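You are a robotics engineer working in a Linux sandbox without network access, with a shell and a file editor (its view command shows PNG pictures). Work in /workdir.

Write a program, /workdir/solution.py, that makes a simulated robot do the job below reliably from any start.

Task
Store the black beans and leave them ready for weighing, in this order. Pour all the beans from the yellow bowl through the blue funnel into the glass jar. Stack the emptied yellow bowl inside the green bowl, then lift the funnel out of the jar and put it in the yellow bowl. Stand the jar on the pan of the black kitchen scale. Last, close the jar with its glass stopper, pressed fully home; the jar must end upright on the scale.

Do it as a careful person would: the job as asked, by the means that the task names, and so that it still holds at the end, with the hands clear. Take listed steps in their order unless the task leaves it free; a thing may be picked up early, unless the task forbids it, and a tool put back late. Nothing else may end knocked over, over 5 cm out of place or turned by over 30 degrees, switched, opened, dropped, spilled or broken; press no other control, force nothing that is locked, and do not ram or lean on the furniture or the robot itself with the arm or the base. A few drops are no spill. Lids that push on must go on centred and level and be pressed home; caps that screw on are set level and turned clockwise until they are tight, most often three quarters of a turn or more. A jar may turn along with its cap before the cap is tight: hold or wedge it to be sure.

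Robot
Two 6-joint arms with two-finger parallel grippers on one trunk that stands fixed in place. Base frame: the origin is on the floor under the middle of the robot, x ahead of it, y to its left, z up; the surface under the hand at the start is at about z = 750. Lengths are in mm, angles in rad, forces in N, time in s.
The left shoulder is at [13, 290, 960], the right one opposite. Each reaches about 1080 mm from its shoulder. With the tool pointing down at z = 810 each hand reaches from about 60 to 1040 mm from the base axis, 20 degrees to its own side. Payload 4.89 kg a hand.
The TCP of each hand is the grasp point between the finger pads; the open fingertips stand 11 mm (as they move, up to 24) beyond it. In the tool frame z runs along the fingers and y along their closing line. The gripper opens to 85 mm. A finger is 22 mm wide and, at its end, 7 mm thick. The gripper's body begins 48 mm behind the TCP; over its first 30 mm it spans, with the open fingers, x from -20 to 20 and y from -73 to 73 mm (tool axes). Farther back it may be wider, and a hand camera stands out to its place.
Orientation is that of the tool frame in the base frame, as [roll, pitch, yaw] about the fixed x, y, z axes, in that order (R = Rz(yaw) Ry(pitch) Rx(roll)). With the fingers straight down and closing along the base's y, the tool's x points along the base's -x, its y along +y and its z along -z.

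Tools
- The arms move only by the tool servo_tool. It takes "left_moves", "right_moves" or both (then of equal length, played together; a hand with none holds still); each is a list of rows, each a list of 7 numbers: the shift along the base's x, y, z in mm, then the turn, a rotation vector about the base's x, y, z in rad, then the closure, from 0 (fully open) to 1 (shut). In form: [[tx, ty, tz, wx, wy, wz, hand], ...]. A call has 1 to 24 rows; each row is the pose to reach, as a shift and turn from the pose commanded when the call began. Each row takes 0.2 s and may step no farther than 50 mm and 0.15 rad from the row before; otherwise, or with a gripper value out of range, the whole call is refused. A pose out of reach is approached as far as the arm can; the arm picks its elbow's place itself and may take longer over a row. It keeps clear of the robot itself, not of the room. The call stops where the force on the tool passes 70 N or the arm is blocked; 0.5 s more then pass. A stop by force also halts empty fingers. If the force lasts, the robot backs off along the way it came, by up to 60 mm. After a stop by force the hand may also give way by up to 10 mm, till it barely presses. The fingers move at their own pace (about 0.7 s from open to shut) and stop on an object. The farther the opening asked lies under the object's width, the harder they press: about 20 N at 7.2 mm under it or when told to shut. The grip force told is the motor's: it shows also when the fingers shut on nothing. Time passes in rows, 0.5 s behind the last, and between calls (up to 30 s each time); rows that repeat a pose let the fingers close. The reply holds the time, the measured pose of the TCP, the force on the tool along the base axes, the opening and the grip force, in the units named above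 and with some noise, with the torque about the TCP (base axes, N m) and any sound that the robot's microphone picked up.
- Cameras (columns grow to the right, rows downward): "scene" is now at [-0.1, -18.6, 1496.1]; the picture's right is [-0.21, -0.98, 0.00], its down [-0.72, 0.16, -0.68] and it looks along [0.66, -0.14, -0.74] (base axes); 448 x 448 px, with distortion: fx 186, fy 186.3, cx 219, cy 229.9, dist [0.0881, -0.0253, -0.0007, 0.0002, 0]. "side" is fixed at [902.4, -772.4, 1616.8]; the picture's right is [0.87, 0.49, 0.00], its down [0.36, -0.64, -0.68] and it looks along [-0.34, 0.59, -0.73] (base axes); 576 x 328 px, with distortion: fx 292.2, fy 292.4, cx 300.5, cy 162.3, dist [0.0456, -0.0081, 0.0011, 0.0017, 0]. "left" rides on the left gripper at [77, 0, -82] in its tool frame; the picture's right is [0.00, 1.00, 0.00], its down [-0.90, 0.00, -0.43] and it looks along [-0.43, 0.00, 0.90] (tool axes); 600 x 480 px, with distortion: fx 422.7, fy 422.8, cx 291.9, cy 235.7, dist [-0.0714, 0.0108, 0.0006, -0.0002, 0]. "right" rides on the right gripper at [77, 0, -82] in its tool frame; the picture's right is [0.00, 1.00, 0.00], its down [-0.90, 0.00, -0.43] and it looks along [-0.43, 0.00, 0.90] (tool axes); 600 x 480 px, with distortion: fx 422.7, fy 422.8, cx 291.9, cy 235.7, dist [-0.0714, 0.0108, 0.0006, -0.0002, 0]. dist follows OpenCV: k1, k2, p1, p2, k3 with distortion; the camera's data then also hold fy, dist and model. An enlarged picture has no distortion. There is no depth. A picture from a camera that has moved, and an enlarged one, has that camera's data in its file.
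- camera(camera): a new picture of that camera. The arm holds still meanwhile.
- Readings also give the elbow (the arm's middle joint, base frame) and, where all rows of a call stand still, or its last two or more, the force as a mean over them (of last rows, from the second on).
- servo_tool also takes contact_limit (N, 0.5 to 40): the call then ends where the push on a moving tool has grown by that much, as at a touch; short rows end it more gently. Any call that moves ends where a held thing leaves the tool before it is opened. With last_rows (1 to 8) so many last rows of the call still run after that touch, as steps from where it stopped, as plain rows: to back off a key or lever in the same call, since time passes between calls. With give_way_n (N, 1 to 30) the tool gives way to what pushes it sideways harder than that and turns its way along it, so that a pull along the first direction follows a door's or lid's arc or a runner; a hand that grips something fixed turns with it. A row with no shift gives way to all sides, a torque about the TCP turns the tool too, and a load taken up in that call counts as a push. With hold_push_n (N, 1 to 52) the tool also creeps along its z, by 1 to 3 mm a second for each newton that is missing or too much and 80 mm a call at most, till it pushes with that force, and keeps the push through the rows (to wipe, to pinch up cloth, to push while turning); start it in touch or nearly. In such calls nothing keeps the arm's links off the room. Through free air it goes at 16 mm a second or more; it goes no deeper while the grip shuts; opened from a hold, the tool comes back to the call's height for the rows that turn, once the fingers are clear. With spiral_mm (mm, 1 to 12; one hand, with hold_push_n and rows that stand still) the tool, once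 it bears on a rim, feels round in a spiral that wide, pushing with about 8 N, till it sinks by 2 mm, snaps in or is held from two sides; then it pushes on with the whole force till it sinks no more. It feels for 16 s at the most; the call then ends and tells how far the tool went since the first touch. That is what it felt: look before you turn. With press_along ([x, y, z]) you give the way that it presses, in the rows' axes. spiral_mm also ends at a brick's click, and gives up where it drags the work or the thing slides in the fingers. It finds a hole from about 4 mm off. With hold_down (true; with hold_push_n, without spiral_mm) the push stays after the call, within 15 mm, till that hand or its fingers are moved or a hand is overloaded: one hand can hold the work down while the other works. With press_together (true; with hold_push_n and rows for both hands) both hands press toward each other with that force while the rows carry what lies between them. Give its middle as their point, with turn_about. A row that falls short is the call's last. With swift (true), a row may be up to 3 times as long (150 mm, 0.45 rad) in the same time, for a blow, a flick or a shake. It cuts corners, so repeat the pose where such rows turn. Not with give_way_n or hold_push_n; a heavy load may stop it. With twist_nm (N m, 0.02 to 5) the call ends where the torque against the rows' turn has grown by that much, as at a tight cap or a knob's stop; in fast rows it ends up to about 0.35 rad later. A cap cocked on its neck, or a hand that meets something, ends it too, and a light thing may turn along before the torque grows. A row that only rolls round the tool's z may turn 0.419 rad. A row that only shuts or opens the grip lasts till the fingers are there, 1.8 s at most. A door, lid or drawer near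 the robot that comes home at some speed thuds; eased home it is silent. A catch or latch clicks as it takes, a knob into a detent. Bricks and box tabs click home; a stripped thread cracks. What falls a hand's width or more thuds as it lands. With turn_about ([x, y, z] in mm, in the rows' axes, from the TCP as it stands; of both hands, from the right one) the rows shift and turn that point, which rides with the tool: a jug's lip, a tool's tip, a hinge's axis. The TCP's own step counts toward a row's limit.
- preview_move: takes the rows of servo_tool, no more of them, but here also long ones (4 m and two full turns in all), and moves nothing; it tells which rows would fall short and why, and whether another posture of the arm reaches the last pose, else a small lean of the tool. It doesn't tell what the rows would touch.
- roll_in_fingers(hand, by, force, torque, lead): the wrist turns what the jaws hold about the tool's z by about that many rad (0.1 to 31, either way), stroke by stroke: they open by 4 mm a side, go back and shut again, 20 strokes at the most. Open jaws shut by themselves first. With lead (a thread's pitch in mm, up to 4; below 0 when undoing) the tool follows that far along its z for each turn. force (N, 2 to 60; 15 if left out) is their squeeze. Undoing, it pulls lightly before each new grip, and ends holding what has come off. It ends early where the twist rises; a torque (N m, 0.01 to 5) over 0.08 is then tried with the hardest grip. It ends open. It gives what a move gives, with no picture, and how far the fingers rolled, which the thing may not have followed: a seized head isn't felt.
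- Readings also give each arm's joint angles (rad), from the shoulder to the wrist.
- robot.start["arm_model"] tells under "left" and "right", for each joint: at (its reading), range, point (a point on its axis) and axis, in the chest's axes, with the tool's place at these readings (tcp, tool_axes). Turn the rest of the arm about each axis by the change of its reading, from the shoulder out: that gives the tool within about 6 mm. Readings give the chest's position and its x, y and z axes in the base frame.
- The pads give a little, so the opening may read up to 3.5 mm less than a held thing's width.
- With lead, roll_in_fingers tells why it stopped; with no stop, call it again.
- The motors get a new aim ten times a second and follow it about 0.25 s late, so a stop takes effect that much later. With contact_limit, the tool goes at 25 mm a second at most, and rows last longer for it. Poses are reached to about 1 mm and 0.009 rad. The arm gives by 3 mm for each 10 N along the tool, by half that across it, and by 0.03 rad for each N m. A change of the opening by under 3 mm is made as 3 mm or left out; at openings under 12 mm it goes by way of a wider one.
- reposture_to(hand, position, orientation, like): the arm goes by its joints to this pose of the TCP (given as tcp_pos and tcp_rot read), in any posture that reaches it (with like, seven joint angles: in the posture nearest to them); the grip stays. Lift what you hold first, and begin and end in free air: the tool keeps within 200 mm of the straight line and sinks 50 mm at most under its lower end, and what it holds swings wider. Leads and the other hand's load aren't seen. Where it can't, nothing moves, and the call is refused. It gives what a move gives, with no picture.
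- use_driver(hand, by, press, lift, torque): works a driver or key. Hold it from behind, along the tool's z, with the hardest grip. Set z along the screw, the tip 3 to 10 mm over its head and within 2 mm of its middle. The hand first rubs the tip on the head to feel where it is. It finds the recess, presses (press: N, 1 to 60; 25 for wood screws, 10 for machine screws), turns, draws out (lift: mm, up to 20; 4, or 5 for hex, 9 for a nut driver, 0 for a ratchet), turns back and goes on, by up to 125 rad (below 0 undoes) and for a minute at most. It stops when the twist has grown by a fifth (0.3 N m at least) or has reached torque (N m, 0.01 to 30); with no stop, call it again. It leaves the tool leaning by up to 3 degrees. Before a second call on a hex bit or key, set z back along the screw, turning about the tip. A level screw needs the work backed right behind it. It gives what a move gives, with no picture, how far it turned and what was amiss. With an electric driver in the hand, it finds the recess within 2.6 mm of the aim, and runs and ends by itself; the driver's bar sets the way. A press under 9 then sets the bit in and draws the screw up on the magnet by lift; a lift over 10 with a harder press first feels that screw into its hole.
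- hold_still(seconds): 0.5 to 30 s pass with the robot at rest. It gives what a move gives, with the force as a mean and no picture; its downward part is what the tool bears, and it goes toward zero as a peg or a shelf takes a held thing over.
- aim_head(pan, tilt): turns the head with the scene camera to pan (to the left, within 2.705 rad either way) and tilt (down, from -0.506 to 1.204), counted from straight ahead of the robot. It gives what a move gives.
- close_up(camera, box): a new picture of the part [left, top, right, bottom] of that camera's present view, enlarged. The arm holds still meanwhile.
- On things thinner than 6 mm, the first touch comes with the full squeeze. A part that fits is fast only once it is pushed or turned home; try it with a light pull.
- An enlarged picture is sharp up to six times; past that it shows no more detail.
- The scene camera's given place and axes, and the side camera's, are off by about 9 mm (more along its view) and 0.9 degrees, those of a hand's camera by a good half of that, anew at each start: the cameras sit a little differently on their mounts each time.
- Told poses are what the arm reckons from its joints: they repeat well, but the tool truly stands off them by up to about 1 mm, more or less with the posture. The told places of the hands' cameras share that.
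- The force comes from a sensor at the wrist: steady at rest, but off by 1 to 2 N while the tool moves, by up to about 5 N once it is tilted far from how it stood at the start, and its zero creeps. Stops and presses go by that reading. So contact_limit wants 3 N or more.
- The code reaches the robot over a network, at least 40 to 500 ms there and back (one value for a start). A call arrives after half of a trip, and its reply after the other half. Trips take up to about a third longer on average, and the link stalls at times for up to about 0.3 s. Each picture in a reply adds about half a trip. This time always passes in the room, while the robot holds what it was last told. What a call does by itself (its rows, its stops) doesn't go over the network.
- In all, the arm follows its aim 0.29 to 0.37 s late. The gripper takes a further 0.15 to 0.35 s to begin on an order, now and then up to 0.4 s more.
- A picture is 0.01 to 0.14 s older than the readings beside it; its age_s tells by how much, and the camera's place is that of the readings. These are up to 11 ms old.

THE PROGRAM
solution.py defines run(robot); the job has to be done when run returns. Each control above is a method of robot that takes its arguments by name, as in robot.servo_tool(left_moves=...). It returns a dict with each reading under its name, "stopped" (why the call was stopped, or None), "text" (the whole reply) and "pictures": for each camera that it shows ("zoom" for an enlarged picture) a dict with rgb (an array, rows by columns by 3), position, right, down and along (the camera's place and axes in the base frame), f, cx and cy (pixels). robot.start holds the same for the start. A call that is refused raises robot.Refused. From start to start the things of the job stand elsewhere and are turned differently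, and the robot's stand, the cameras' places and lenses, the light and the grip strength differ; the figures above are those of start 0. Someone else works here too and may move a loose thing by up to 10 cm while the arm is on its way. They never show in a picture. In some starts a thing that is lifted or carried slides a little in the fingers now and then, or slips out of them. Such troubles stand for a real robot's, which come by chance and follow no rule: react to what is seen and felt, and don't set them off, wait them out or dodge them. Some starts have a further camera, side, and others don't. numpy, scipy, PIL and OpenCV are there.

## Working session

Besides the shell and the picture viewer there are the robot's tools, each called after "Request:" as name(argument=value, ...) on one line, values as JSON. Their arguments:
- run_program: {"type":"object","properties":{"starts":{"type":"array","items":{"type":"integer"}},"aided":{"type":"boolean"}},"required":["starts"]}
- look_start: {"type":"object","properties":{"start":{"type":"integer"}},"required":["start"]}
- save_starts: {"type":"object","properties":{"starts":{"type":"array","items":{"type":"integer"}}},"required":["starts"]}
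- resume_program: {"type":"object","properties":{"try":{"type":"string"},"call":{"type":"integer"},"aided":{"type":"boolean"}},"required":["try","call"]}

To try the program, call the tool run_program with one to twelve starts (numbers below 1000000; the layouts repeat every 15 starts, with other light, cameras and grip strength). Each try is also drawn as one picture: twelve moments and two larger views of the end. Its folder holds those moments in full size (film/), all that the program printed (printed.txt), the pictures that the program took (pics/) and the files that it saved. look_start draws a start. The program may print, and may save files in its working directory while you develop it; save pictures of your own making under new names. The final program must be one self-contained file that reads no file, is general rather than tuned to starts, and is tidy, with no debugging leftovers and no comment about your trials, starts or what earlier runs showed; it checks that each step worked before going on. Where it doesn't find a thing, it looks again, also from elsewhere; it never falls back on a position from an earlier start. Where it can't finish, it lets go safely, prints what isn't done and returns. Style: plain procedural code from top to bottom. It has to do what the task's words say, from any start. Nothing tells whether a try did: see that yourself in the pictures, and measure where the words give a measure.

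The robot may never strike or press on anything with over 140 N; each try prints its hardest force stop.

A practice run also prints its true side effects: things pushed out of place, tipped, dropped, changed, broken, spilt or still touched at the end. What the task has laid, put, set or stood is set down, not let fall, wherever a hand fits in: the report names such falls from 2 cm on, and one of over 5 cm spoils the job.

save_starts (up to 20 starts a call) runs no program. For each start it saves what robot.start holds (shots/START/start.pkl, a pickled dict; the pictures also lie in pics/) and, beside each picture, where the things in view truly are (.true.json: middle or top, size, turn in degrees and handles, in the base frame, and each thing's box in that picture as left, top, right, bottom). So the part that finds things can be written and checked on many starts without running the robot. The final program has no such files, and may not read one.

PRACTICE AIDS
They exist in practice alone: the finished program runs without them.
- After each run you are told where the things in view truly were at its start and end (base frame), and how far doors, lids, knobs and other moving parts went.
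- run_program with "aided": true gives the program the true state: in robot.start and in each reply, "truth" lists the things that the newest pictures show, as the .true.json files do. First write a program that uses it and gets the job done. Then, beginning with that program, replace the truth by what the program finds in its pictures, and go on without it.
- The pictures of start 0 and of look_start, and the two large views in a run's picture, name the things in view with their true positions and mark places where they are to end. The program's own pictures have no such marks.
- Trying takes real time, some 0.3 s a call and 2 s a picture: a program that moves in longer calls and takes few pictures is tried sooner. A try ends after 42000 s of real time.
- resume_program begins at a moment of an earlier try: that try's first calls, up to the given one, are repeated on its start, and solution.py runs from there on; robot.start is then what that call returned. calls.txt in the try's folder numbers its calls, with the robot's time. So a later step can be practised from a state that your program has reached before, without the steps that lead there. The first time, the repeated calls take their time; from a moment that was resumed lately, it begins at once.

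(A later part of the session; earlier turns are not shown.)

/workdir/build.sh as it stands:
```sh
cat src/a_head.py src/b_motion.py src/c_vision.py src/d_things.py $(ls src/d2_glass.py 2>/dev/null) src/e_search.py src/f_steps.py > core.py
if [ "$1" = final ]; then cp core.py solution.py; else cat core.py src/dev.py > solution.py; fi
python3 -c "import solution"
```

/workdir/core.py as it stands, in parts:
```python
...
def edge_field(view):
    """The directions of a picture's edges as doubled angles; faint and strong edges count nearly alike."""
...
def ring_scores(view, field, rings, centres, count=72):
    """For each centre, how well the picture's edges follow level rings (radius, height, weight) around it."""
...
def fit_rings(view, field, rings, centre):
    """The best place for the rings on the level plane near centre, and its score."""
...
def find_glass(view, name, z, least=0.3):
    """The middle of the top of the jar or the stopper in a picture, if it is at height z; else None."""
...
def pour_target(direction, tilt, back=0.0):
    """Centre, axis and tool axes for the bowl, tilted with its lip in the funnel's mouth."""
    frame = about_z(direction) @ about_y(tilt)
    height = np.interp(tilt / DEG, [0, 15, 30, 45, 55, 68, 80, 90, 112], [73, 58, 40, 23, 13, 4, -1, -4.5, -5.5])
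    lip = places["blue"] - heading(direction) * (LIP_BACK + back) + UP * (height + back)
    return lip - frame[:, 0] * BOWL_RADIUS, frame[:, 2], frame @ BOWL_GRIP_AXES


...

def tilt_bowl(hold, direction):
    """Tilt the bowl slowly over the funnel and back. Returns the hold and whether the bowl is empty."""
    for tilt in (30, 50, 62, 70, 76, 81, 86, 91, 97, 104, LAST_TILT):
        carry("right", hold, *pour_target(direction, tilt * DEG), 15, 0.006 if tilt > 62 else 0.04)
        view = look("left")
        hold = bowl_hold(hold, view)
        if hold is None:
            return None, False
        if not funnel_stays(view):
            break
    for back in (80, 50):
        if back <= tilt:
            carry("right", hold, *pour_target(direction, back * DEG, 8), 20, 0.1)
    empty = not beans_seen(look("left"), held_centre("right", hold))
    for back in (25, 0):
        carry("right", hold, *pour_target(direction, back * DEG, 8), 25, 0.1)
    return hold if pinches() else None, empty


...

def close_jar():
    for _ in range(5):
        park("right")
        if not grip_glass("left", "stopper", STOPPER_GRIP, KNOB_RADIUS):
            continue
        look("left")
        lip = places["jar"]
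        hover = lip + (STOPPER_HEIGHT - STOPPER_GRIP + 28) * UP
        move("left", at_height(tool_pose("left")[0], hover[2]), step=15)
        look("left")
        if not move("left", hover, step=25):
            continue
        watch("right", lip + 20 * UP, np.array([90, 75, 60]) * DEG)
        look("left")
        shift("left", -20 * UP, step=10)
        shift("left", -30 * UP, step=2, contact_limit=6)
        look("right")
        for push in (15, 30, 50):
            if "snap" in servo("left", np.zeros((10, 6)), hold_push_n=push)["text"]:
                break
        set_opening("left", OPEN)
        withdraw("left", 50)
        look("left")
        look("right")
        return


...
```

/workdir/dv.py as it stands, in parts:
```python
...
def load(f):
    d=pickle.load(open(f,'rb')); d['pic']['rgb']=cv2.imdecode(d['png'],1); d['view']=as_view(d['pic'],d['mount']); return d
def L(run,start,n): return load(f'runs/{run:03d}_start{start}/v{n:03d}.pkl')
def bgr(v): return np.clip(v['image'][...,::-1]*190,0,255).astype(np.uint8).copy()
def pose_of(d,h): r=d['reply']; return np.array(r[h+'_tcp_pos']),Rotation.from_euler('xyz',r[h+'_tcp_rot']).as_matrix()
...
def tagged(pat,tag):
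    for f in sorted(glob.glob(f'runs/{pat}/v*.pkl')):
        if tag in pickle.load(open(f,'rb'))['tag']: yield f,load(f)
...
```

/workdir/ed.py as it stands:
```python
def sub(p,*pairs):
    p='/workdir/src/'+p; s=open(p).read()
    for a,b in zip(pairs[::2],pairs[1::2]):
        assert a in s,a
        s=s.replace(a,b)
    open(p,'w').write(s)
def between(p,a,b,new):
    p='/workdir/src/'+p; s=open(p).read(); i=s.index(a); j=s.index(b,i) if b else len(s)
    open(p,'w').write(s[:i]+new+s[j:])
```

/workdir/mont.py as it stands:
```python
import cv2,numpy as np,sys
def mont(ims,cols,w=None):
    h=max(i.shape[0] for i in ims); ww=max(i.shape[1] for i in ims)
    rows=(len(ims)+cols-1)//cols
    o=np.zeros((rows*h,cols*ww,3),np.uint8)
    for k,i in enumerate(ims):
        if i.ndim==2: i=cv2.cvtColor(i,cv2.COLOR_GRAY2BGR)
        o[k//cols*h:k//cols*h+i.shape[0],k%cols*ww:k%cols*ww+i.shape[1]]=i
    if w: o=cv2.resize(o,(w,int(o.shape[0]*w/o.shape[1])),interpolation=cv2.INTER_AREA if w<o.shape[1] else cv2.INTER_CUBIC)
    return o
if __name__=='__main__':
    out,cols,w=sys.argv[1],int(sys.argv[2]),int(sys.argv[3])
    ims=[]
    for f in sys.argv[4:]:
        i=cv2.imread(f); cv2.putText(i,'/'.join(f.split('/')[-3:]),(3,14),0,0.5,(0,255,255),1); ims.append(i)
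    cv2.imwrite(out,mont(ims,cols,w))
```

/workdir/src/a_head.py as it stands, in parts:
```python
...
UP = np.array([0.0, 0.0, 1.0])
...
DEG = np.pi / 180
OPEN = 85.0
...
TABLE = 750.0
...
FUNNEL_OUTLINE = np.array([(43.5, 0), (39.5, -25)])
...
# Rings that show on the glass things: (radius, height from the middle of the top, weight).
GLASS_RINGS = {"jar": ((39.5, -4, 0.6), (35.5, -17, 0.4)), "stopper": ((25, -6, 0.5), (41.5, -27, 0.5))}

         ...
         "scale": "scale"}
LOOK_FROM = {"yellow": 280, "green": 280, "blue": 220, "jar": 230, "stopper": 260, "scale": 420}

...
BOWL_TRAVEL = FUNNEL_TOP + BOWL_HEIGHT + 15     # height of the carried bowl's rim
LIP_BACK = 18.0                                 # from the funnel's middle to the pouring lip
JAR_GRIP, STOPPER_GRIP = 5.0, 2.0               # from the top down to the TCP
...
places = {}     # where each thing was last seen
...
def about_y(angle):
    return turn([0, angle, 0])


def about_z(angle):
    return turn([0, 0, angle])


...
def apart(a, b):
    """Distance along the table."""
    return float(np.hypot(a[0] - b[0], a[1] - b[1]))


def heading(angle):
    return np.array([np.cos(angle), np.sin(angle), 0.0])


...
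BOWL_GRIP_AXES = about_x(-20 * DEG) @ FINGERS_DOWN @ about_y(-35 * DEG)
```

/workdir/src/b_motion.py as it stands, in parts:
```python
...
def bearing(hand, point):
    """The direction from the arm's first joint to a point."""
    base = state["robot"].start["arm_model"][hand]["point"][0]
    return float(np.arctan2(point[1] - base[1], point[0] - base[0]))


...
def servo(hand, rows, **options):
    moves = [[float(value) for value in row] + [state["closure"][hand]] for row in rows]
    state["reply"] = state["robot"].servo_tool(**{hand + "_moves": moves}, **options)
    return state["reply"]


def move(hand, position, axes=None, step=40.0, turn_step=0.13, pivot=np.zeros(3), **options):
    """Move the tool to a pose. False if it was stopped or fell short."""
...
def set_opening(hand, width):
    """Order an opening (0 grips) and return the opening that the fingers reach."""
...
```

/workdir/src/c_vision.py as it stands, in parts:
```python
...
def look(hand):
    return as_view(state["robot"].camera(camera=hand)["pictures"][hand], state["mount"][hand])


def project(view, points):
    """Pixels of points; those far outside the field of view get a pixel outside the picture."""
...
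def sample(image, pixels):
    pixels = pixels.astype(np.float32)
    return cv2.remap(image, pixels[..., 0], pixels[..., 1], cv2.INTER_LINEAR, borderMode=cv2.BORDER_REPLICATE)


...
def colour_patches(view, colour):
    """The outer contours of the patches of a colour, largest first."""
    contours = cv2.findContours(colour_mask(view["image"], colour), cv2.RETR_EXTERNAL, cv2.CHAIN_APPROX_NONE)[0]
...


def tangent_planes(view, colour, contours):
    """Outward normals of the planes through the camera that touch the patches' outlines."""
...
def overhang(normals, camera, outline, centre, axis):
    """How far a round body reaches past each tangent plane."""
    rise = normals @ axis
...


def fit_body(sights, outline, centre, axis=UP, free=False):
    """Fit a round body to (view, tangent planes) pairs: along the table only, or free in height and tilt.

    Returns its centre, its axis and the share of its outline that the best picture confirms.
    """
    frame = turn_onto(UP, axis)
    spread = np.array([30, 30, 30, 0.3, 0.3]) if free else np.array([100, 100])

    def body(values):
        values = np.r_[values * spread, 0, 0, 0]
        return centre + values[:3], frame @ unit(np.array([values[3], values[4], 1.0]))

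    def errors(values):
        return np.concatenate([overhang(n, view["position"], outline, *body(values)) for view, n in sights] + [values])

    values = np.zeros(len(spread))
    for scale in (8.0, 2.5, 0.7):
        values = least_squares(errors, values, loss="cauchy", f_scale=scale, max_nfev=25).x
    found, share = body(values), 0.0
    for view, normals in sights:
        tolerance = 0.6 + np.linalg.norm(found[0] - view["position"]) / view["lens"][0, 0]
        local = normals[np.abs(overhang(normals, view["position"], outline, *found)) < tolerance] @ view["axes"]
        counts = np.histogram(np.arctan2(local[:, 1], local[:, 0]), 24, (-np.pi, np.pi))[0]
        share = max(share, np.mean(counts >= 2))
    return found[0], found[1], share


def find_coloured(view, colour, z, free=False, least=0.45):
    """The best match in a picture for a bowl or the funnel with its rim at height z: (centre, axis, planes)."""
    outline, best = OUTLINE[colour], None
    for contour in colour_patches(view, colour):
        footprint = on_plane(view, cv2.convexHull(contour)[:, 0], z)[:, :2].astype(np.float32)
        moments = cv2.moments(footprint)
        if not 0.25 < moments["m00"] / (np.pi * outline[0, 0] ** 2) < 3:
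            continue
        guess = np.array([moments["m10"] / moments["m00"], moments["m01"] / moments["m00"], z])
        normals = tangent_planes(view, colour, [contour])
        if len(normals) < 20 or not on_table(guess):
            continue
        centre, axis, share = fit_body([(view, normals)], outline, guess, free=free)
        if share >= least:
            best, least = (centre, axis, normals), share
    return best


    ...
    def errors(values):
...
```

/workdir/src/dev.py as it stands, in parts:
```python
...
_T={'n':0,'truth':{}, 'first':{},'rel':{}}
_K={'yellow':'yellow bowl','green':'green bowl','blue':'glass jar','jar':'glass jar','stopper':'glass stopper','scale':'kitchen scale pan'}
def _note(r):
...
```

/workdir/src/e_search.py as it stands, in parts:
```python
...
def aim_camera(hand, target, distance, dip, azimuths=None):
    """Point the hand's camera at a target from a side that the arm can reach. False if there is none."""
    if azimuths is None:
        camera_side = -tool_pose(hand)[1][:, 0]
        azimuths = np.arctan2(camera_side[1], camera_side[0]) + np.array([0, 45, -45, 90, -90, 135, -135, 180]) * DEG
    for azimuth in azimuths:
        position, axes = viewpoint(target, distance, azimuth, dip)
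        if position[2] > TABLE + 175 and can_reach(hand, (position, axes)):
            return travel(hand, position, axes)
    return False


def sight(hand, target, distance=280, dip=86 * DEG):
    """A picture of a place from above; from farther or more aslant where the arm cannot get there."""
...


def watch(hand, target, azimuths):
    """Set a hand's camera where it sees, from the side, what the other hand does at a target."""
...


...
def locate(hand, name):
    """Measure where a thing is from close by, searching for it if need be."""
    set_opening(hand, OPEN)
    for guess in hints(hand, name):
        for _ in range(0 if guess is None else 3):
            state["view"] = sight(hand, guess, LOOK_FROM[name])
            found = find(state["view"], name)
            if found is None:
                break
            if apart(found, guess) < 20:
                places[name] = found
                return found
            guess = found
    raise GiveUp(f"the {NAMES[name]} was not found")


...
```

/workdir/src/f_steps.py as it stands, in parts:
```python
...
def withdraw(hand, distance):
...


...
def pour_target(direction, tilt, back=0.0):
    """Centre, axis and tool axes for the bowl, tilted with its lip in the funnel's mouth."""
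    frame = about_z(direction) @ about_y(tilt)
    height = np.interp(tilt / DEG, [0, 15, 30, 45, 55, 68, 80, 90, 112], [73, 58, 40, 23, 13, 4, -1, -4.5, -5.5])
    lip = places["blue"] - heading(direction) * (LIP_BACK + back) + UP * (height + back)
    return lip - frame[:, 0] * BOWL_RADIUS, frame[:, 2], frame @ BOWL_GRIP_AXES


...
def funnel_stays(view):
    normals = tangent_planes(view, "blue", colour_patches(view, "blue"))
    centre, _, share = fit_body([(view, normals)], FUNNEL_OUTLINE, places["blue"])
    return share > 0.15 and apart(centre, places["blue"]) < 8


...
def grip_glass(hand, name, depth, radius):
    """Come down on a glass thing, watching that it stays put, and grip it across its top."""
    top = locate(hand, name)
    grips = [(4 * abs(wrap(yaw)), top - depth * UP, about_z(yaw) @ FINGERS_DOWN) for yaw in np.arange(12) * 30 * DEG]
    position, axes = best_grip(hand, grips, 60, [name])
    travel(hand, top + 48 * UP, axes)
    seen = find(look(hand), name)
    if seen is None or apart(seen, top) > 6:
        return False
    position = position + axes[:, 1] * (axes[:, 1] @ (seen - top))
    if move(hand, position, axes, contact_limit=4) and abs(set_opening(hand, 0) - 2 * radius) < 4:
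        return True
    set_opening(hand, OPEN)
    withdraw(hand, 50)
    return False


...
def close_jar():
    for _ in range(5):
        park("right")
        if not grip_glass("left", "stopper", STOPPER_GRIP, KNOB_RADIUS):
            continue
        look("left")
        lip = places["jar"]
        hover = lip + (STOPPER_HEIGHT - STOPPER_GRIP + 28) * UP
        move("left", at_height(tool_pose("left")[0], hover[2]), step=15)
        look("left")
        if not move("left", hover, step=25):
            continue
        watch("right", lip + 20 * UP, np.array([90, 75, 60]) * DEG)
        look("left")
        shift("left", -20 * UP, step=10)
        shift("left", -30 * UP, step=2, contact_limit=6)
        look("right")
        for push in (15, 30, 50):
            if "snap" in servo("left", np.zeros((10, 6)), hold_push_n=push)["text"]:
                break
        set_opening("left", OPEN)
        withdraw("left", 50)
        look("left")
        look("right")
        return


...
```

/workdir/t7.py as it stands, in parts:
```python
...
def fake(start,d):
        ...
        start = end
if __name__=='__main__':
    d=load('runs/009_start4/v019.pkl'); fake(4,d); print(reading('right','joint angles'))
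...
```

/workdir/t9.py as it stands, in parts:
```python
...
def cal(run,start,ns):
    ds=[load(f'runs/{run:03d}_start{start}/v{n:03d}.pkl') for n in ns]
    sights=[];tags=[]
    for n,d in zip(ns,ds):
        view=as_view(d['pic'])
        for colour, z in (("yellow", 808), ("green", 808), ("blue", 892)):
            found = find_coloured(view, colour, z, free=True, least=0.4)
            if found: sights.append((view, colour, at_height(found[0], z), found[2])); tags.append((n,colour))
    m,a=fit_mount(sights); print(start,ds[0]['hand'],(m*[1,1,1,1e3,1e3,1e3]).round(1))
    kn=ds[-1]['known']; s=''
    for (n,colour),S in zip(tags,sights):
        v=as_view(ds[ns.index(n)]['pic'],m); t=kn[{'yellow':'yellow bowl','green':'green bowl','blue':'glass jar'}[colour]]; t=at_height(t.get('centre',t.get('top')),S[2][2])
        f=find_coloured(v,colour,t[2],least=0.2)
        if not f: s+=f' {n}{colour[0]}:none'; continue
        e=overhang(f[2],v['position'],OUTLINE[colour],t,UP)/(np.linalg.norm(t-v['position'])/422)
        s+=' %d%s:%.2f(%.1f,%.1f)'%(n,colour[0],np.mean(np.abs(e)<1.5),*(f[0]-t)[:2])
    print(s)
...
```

View /workdir/v/a.png

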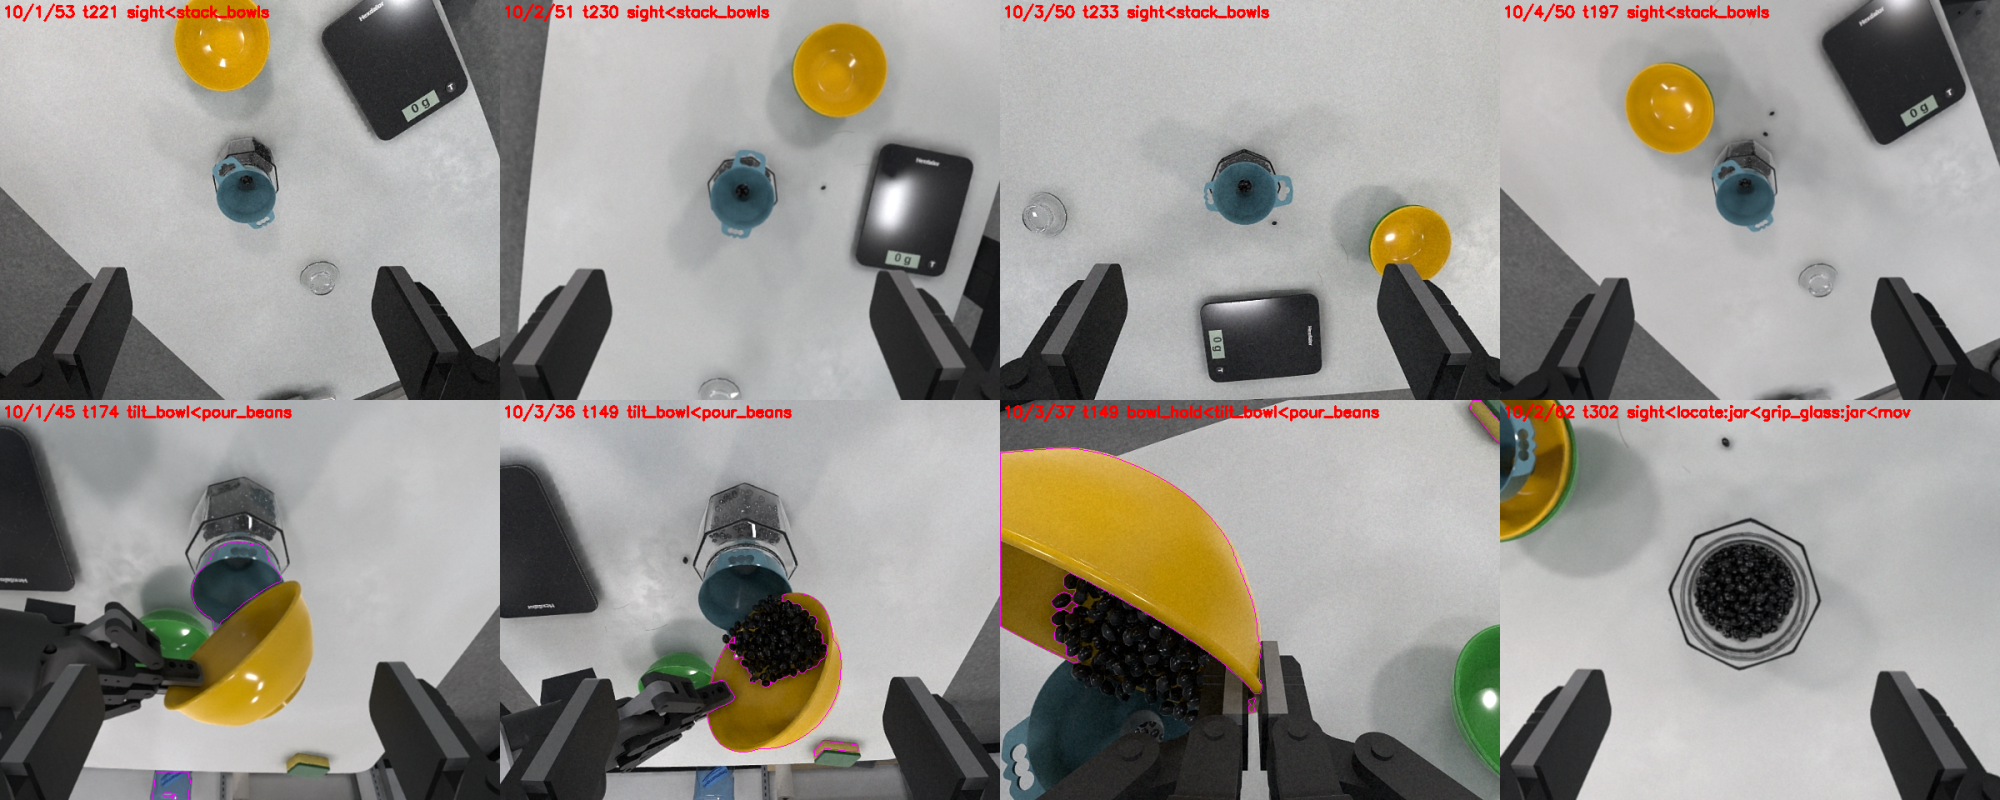

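View /workdir/runs/010_start3/film.png

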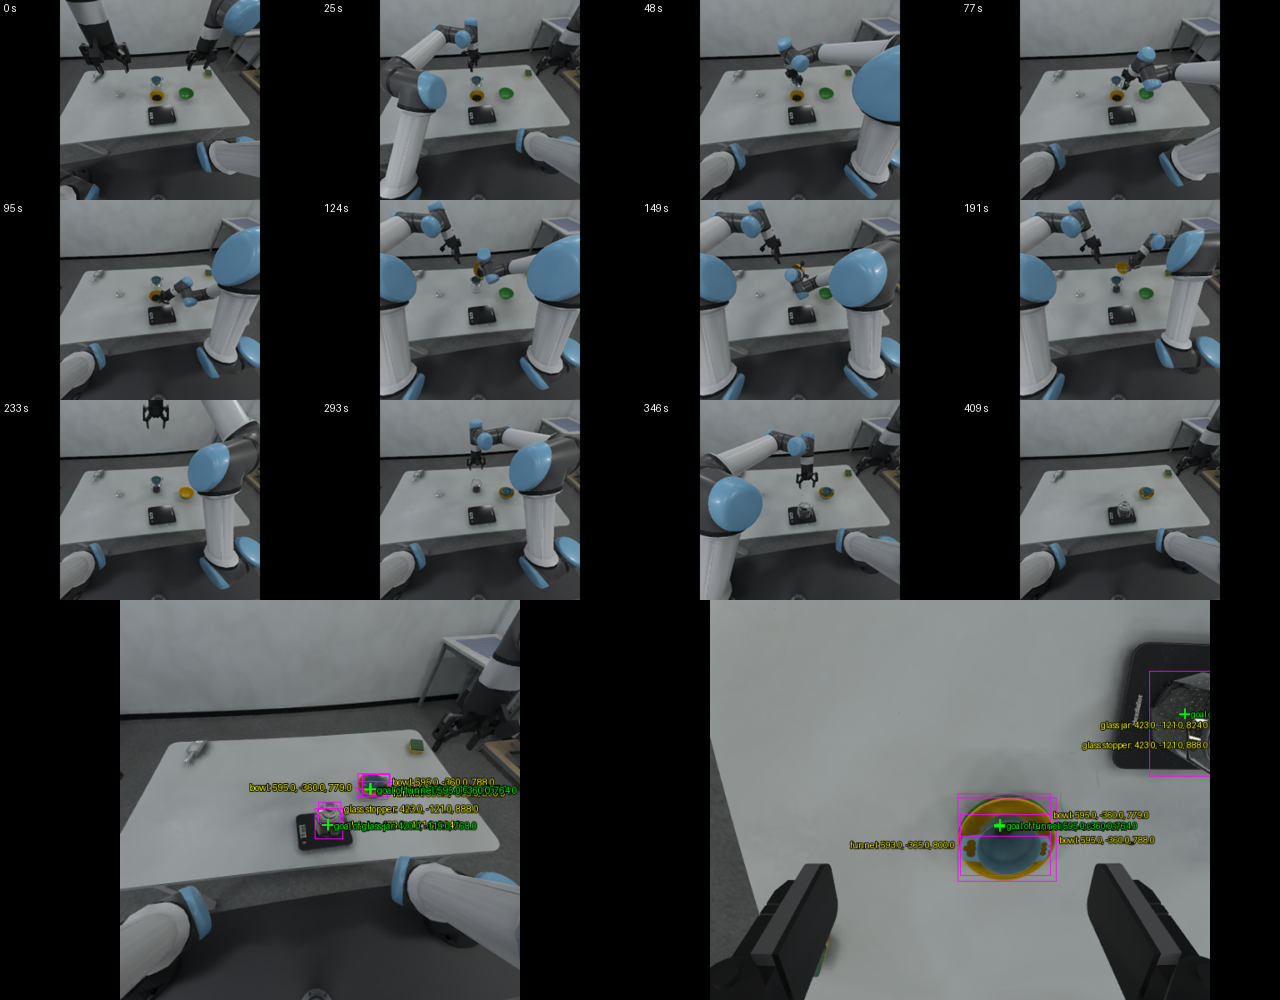

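```bash
cd /workdir && cat > t10.py <<'E'
from t7 import *
def rect(run,start,tilts=(76,81,86,91,97)):
    ims=[]
    for f,d in tagged(f'{run:03d}_start{start}','tilt_bowl'):
        if d['hand']!='left': continue
        t=[t for t in d['truth'] if t['name']=='bowl' and t['centre'][2]>850][0]
        if not 73<t['tilt']<100: continue
        fake(start,d); p,R=pose_of(d,'right'); F=R@BOWL_GRIP_AXES.T
        direction=bearing('right',places['blue'])+104*DEG
        c,a,_=pour_target(direction,t['tilt']*DEG); fr=about_z(direction)@about_y(t['tilt']*DEG)
        s=np.arange(-75,75,0.4); u=np.arange(-20,110,0.4)
        g=c-6*a+u[:,None,None]*fr[:,0]+s[None,:,None]*fr[:,1]
        im=np.clip(sample(d['view']['image'],project(d['view'],g))[...,::-1]*300,0,255).astype(np.uint8).copy()
        for y in (-39,0,39): cv2.line(im,(int((y+75)/0.4),0),(int((y+75)/0.4),999),(255,0,255),1)
        cv2.putText(im,f"{start} {t['tilt']}",(3,20),0,0.6,(0,0,255),2); ims.append(im)
    return ims[:5]
if __name__=='__main__':
    cv2.imwrite('v/a.png',mont(sum((rect(10,s) for s in (1,2,3,4)),[]),5))
E
python3 t10.py
```

```text
(no output)
```

View /workdir/v/a.png

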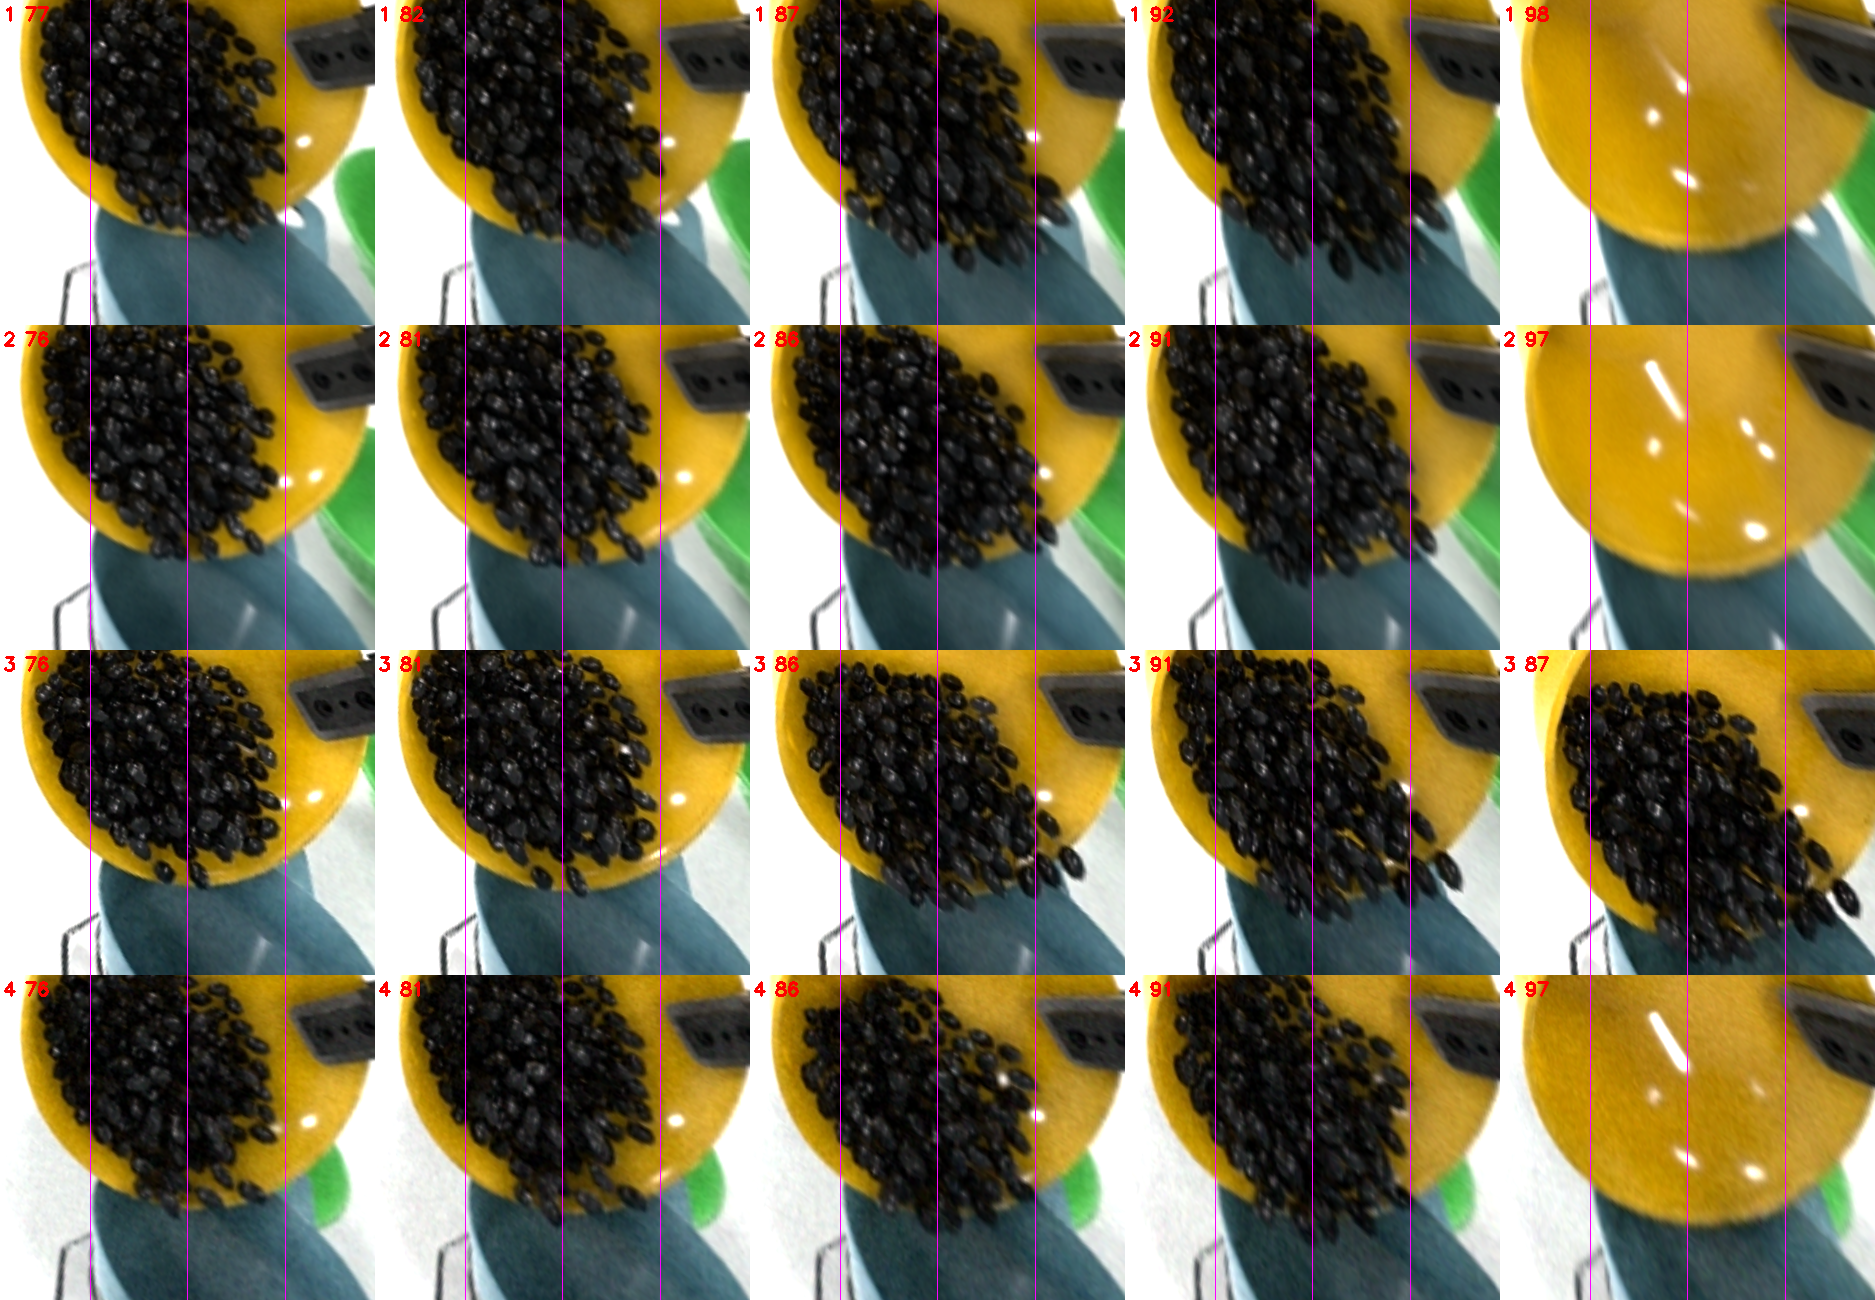

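```bash
cd /workdir && cat > t11.py <<'E'
from dv import *
def cases(pat):
    for f in sorted(glob.glob(f'runs/{pat}/v*.pkl')):
        d=pickle.load(open(f,'rb')); tag=d['tag']
        T={t['name']:t for t in d['truth'] or []}
        for name,key in (('jar','glass jar'),('stopper','glass stopper')):
            if key not in T: continue
            top=np.array(T[key]['centre'])+UP*T[key]['size'][2]/2
            kind=None
            if tag.startswith('sight<locate:'+name): kind='top'+('S' if top[2]>870 else '')
            elif tag.startswith('grip_glass:'+name): kind='hover'
            elif tag=='watch<close_jar': kind='watch'
            elif tag=='close_jar' and d['hand']=='left' and name=='stopper' and d['reply']['left_grip_width']<60: kind='held'
            if kind:
                d=load(f)
                if np.linalg.norm(project(d['view'],top)-[292,236])<150: yield f,name,kind,top,d
if __name__=='__main__':
    R=np.arange(15,50,0.5); Z=np.arange(5,-50,-0.5); M={}
    for f,name,kind,top,d in cases('010*'):
        v=d['view']; F=edge_field(v)
        m=np.array([ring_scores(v,F,[(r,0,1)],top+[-0.5,-0.2,0]+Z[:,None]*UP) for r in R]).T
        M.setdefault((name,kind),[]).append(m)
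    ims=[]
    for k,m in M.items():
        n=len(m); m=np.mean(m,0)
        im=cv2.applyColorMap(cv2.resize(np.clip(m*280,0,255).astype(np.uint8),None,fx=4,fy=4,interpolation=0),cv2.COLORMAP_JET)
        for r in (20,30,40): cv2.line(im,((r-15)*8+2,0),((r-15)*8+2,999),(255,255,255))
        for z in (0,10,20,30,40): cv2.line(im,(0,(z+5)*8+2),(999,(z+5)*8+2),(255,255,255))
        cv2.putText(im,str(k)+str(n),(3,20),0,0.6,(255,255,255),2); ims.append(im)
    cv2.imwrite('v/a.png',mont(ims,4))
E
python3 t11.py; cp v/a.png v/b.png; python3 dv.py 10 4 2000 2/62 2/63 2/66 2/68 2/69 2/72 2/73 2/76 
```

```text
(no output)
```

View /workdir/v/b.png

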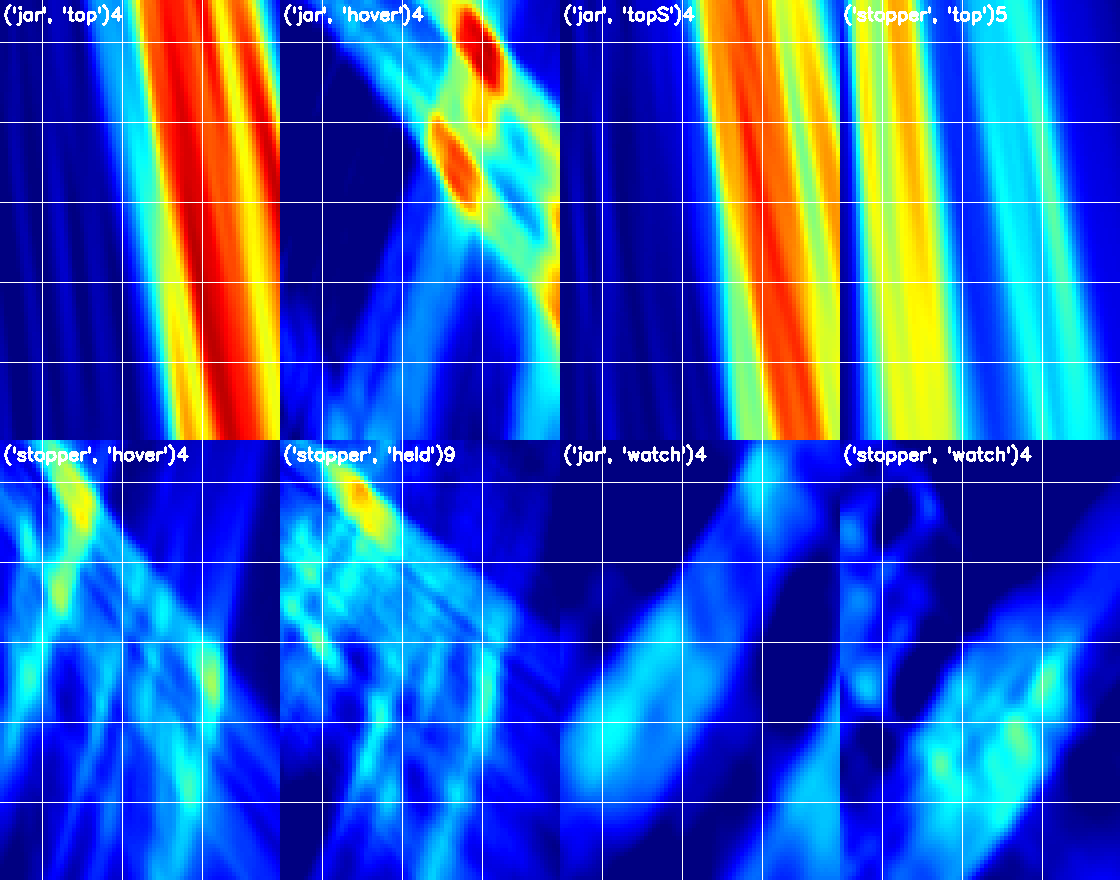

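View /workdir/v/a.png

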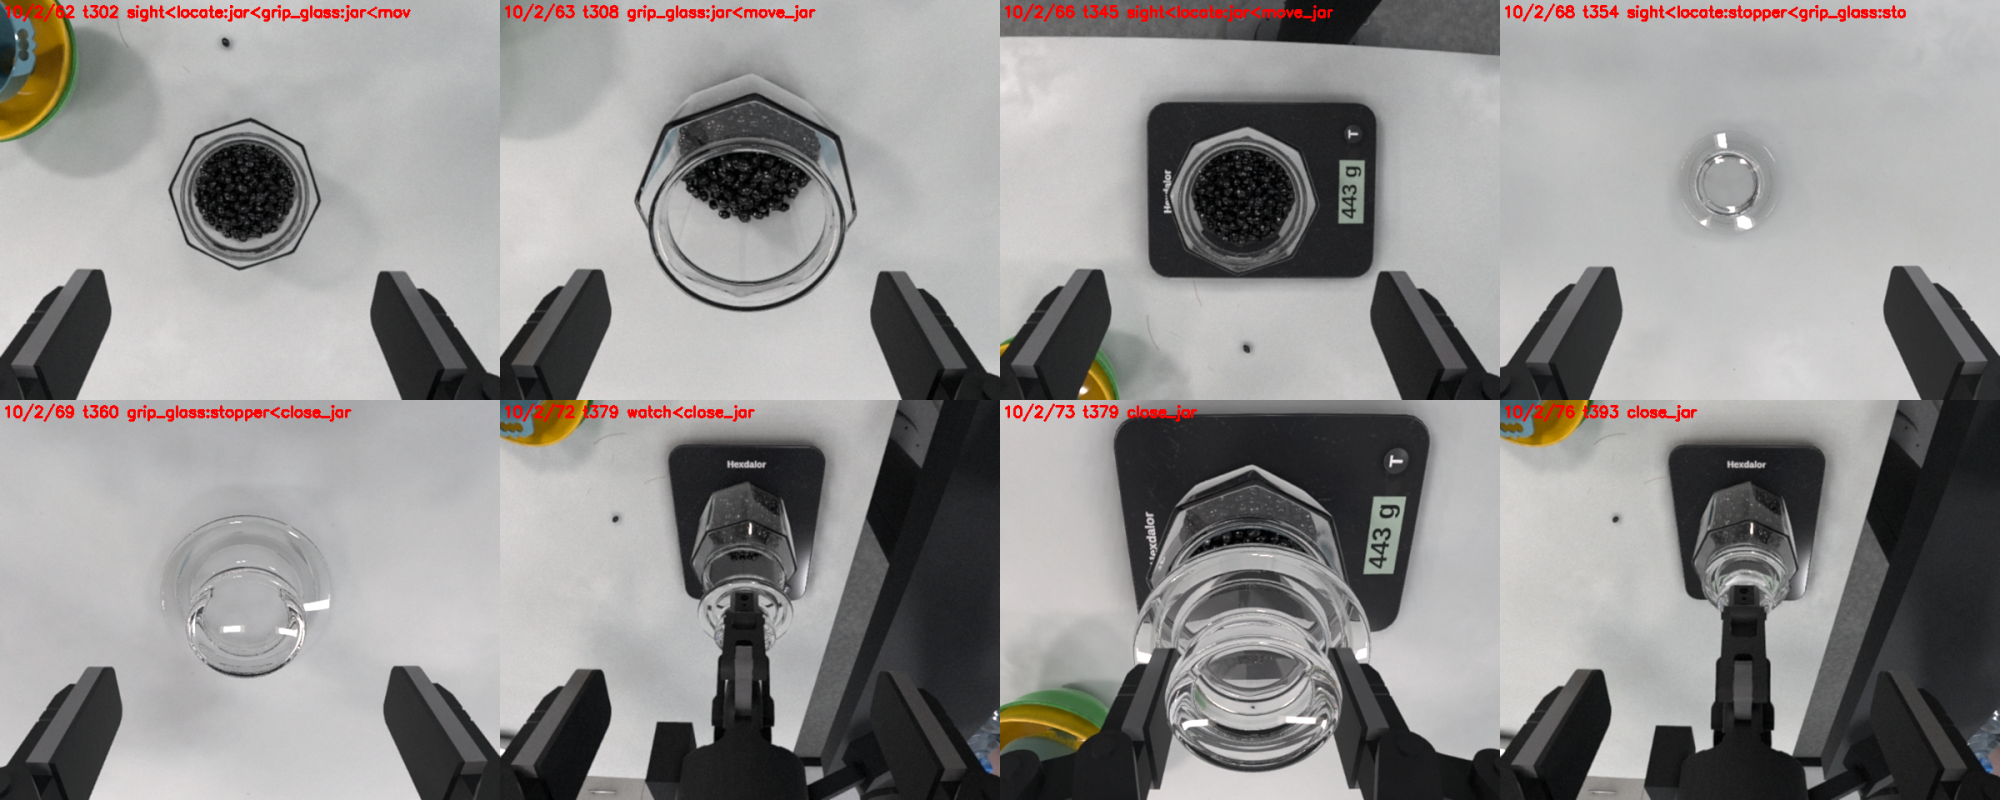

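```bash
cd /workdir && python3 - <<'E'
from ed import *
sub('a_head.py','((39.5, -4, 0.6), (35.5, -17, 0.4)), "stopper": ((25, -6, 0.5), (41.5, -27, 0.5))','((39.7, -2, 0.55), (36.5, -15.5, 0.45)), "stopper": ((24.5, -3.5, 0.5), (41.2, -24.5, 0.5))',
'''LIP_BACK = 18.0                                 # from the funnel's middle to the pouring lip''','''LIP_PLACE = np.array([-10.0, -3.0, 0.0])        # from the funnel's middle, with x the way of the pour''',
'''LOOK_FROM = {"yellow": 280, "green": 280, "blue": 220, "jar": 230, "stopper": 260, "scale": 420}''',
'''LOOK_FROM = {"yellow": (280, 86), "green": (280, 86), "blue": (220, 86), "jar": (210, 62), "stopper": (220, 68),
             "scale": (420, 86)}                # distance, and dip in degrees''')
sub('e_search.py','sight(hand, guess, LOOK_FROM[name])','sight(hand, guess, LOOK_FROM[name][0], LOOK_FROM[name][1] * DEG)')
sub('f_steps.py','[73, 58, 40, 23, 13, 4, -1, -4.5, -5.5]','[73, 58, 40, 23, 13, 3.5, -2.5, -6, -7]',
'''places["blue"] - heading(direction) * (LIP_BACK + back) + UP * (height + back)''','''places["blue"] + about_z(direction) @ (LIP_PLACE + [-back, 0, height + back])''',
'''    position = position + axes[:, 1] * (axes[:, 1] @ (seen - top))
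''','''    position = seen - depth * UP
''',
'''        set_opening("left", OPEN)
        withdraw("left", 50)
        look("left")
        look("right")
''','''        servo("left", np.zeros((8, 6)), hold_push_n=2)
        set_opening("left", OPEN)
        withdraw("left", 50)
        look("left")
        look("right")
''',
'''        watch("right", lip + 20 * UP, np.array([90, 75, 60]) * DEG)
''','''        aim_camera("right", lip + 20 * UP, 290, 22 * DEG, np.array([90, 75, 60]) * DEG)
        look("right")
''',
'''        if not move("left", hover, step=25):
''','''        move("left", hover + [45, 0, 60], step=25)
        look("left")
        if not move("left", hover, step=25):
''')
sub('e_search.py','position[2] > TABLE + 175','position[2] > TABLE + 150')
sub('c_vision.py','''    values = np.zeros(len(spread))
    for scale in (8.0, 2.5, 0.7):
        values = least_squares(errors, values, loss="cauchy", f_scale=scale, max_nfev=25).x
    found, share = body(values), 0.0
''','''    fits = []
    for scales in ((8.0, 2.5, 0.7), (0.7,)):
        values = np.zeros(len(spread))
        for scale in scales:
            values = least_squares(errors, values, loss="cauchy", f_scale=scale, max_nfev=25).x
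        fits.append(values)
    found, share = body(min(fits, key=lambda values: np.minimum(np.abs(errors(values)), 1.5).sum())), 0.0
''')
E
sh build.sh; cat > t12.py <<'E'
from t11 import *
from t7 import fake
for f,name,kind,top,d in cases(sys.argv[1]):
    if kind in('watch','held'): continue
    v=d['view']; r=find_glass(v,name,top[2],0.1)
    print(f[5:],name,kind,None if r is None else ((r-top).round(1)[:2],fit_rings(v,edge_field(v),GLASS_RINGS[name],r)[1].round(2)))
E
python3 t12.py '010*'; cat > t13.py <<'E'
from t7 import *
import re
for s in sys.argv[2:]:
  o='';prev=None;hold=None
  for f,d in tagged(f'{int(sys.argv[1]):03d}_start{s}','pour_beans'):
    if d['hand']!='left' or 'locate' in d['tag']: continue
    v=d['view']; normals=tangent_planes(v,'blue',colour_patches(v,'blue'))
    c,_,sh=fit_body([(v,normals)],FUNNEL_OUTLINE,d['places']['blue']); o+=' %.2f/%.1f'%(sh,apart(c,d['places']['blue']))
  print(s,o)
E
python3 t13.py 10 1 2 3 4
```

```text
010_start1/v063.pkl jar top (array([ 1.1, -0.1]), np.float64(0.76))
010_start1/v064.pkl jar hover (array([-1. , -1.1]), np.float64(0.83))
010_start1/v067.pkl jar topS (array([-1. ,  0.8]), np.float64(0.67))
010_start1/v069.pkl stopper top (array([-0.6, -0. ]), np.float64(0.5))
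010_start1/v070.pkl stopper top (array([-0.6,  0.7]), np.float64(0.55))
010_start1/v071.pkl stopper hover (array([-1.3,  0.5]), np.float64(0.61))
010_start2/v062.pkl jar top (array([-0.5, -2.1]), np.float64(0.84))
010_start2/v063.pkl jar hover (array([-0.9,  0.9]), np.float64(0.85))
010_start2/v066.pkl jar topS (array([-1.8, -0.9]), np.float64(0.78))
010_start2/v068.pkl stopper top (array([0.4, 3. ]), np.float64(0.51))
010_start2/v069.pkl stopper hover (array([-0.1,  1.1]), np.float64(0.59))
010_start3/v057.pkl jar top (array([-1.8, -0.7]), np.float64(0.72))
010_start3/v058.pkl jar hover (array([-1.2, -1.3]), np.float64(0.82))
010_start3/v061.pkl jar topS (array([-1. , -1.3]), np.float64(0.67))
010_start3/v066.pkl stopper top (array([-0.1, -0.6]), np.float64(0.42))
010_start3/v067.pkl stopper hover (array([-1.3,  0.3]), np.float64(0.56))
010_start4/v057.pkl jar top (array([0. , 0.5]), np.float64(0.83))
010_start4/v058.pkl jar hover (array([-2.5,  0. ]), np.float64(0.81))
010_start4/v061.pkl jar topS (array([0.9, 0.1]), np.float64(0.77))
010_start4/v066.pkl stopper top (array([ 0.3, -0.4]), np.float64(0.43))
010_start4/v067.pkl stopper hover (array([-0.9,  0.1]), np.float64(0.55))
1  0.75/2.3 0.75/2.4 0.58/2.3 0.42/2.2 0.46/2.3 0.42/2.2 0.42/2.3 0.38/2.2 0.46/2.1 0.46/2.2 0.42/2.4 0.25/32.1 0.62/2.5
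2  0.75/2.5 0.79/2.2 0.62/2.3 0.54/2.4 0.58/2.4 0.54/2.5 0.50/2.6 0.50/2.6 0.46/2.7 0.50/2.5 0.50/2.6 0.38/2.4 0.75/2.4
3  0.71/1.1 0.75/1.1 0.67/1.2 0.54/1.0 0.50/1.1 0.50/0.9 0.50/0.8 0.50/0.6 0.50/0.7 0.42/0.6 0.46/0.9 0.42/1.1 0.71/1.1
4  0.62/1.9 0.62/2.0 0.67/2.1 0.54/2.3 0.54/2.2 0.58/2.2 0.54/2.3 0.46/2.2 0.46/2.4 0.46/2.2 0.42/2.2 0.38/2.5 0.46/2.0
```

```bash
cd /workdir && python3 - <<'E'
from ed import *
between('c_vision.py','    found, share = body(min(fits','def find_coloured','''    centre, axis = body(min(fits, key=lambda values: np.minimum(np.abs(errors(values)), 1.5).sum()))
    return centre, axis, max(confirmed(view, normals, outline, centre, axis) for view, normals in sights)


''')
sub('c_vision.py','def fit_body(','''def confirmed(view, normals, outline, centre, axis=UP, slack=0.6):
    """The share of all directions in which a picture's tangent planes touch a round body."""
    tolerance = slack + np.linalg.norm(centre - view["position"]) / view["lens"][0, 0]
    local = normals[np.abs(overhang(normals, view["position"], outline, centre, axis)) < tolerance] @ view["axes"]
    return np.mean(np.histogram(np.arctan2(local[:, 1], local[:, 0]), 24, (-np.pi, np.pi))[0] >= 2)


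def fit_body(''')
sub('f_steps.py','''    centre, _, share = fit_body([(view, normals)], FUNNEL_OUTLINE, places["blue"])
    return share > 0.15 and apart(centre, places["blue"]) < 8''','''    return confirmed(view, normals, FUNNEL_OUTLINE, places["blue"], slack=2.0) > 0.27''')
E
sh build.sh; cat > t13.py <<'E'
from t7 import *
rng=np.random.default_rng(0)
for s in sys.argv[2:]:
  o='';mx=[]
  for f,d in tagged(f'{int(sys.argv[1]):03d}_start{s}','pour_beans'):
    if d['hand']!='left' or 'locate' in d['tag']: continue
    v=d['view']; normals=tangent_planes(v,'blue',colour_patches(v,'blue')); c=d['places']['blue']
    o+=' %.2f'%confirmed(v,normals,FUNNEL_OUTLINE,c,slack=2.0)
    mx.append([[confirmed(v,normals,FUNNEL_OUTLINE,c+r*heading(a),slack=2.0) for a in np.arange(12)*30*DEG] for r in (10,20,40,80)])
  print(s,o,(np.array(mx)>0.27).mean((0,2)).round(2))
E
python3 t13.py 10 1 2 3 4
```

```text
1  0.88 0.83 0.71 0.54 0.58 0.54 0.54 0.50 0.54 0.54 0.54 0.42 0.79 [0.23 0.03 0.01 0.  ]
2  0.83 0.83 0.67 0.62 0.67 0.62 0.62 0.58 0.62 0.54 0.42 0.46 0.79 [0.25 0.   0.   0.  ]
3  0.79 0.83 0.75 0.58 0.58 0.58 0.58 0.58 0.58 0.54 0.54 0.50 0.83 [0.22 0.01 0.   0.  ]
4  0.67 0.67 0.71 0.58 0.62 0.62 0.62 0.50 0.54 0.50 0.46 0.46 0.54 [0.22 0.01 0.01 0.  ]
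```

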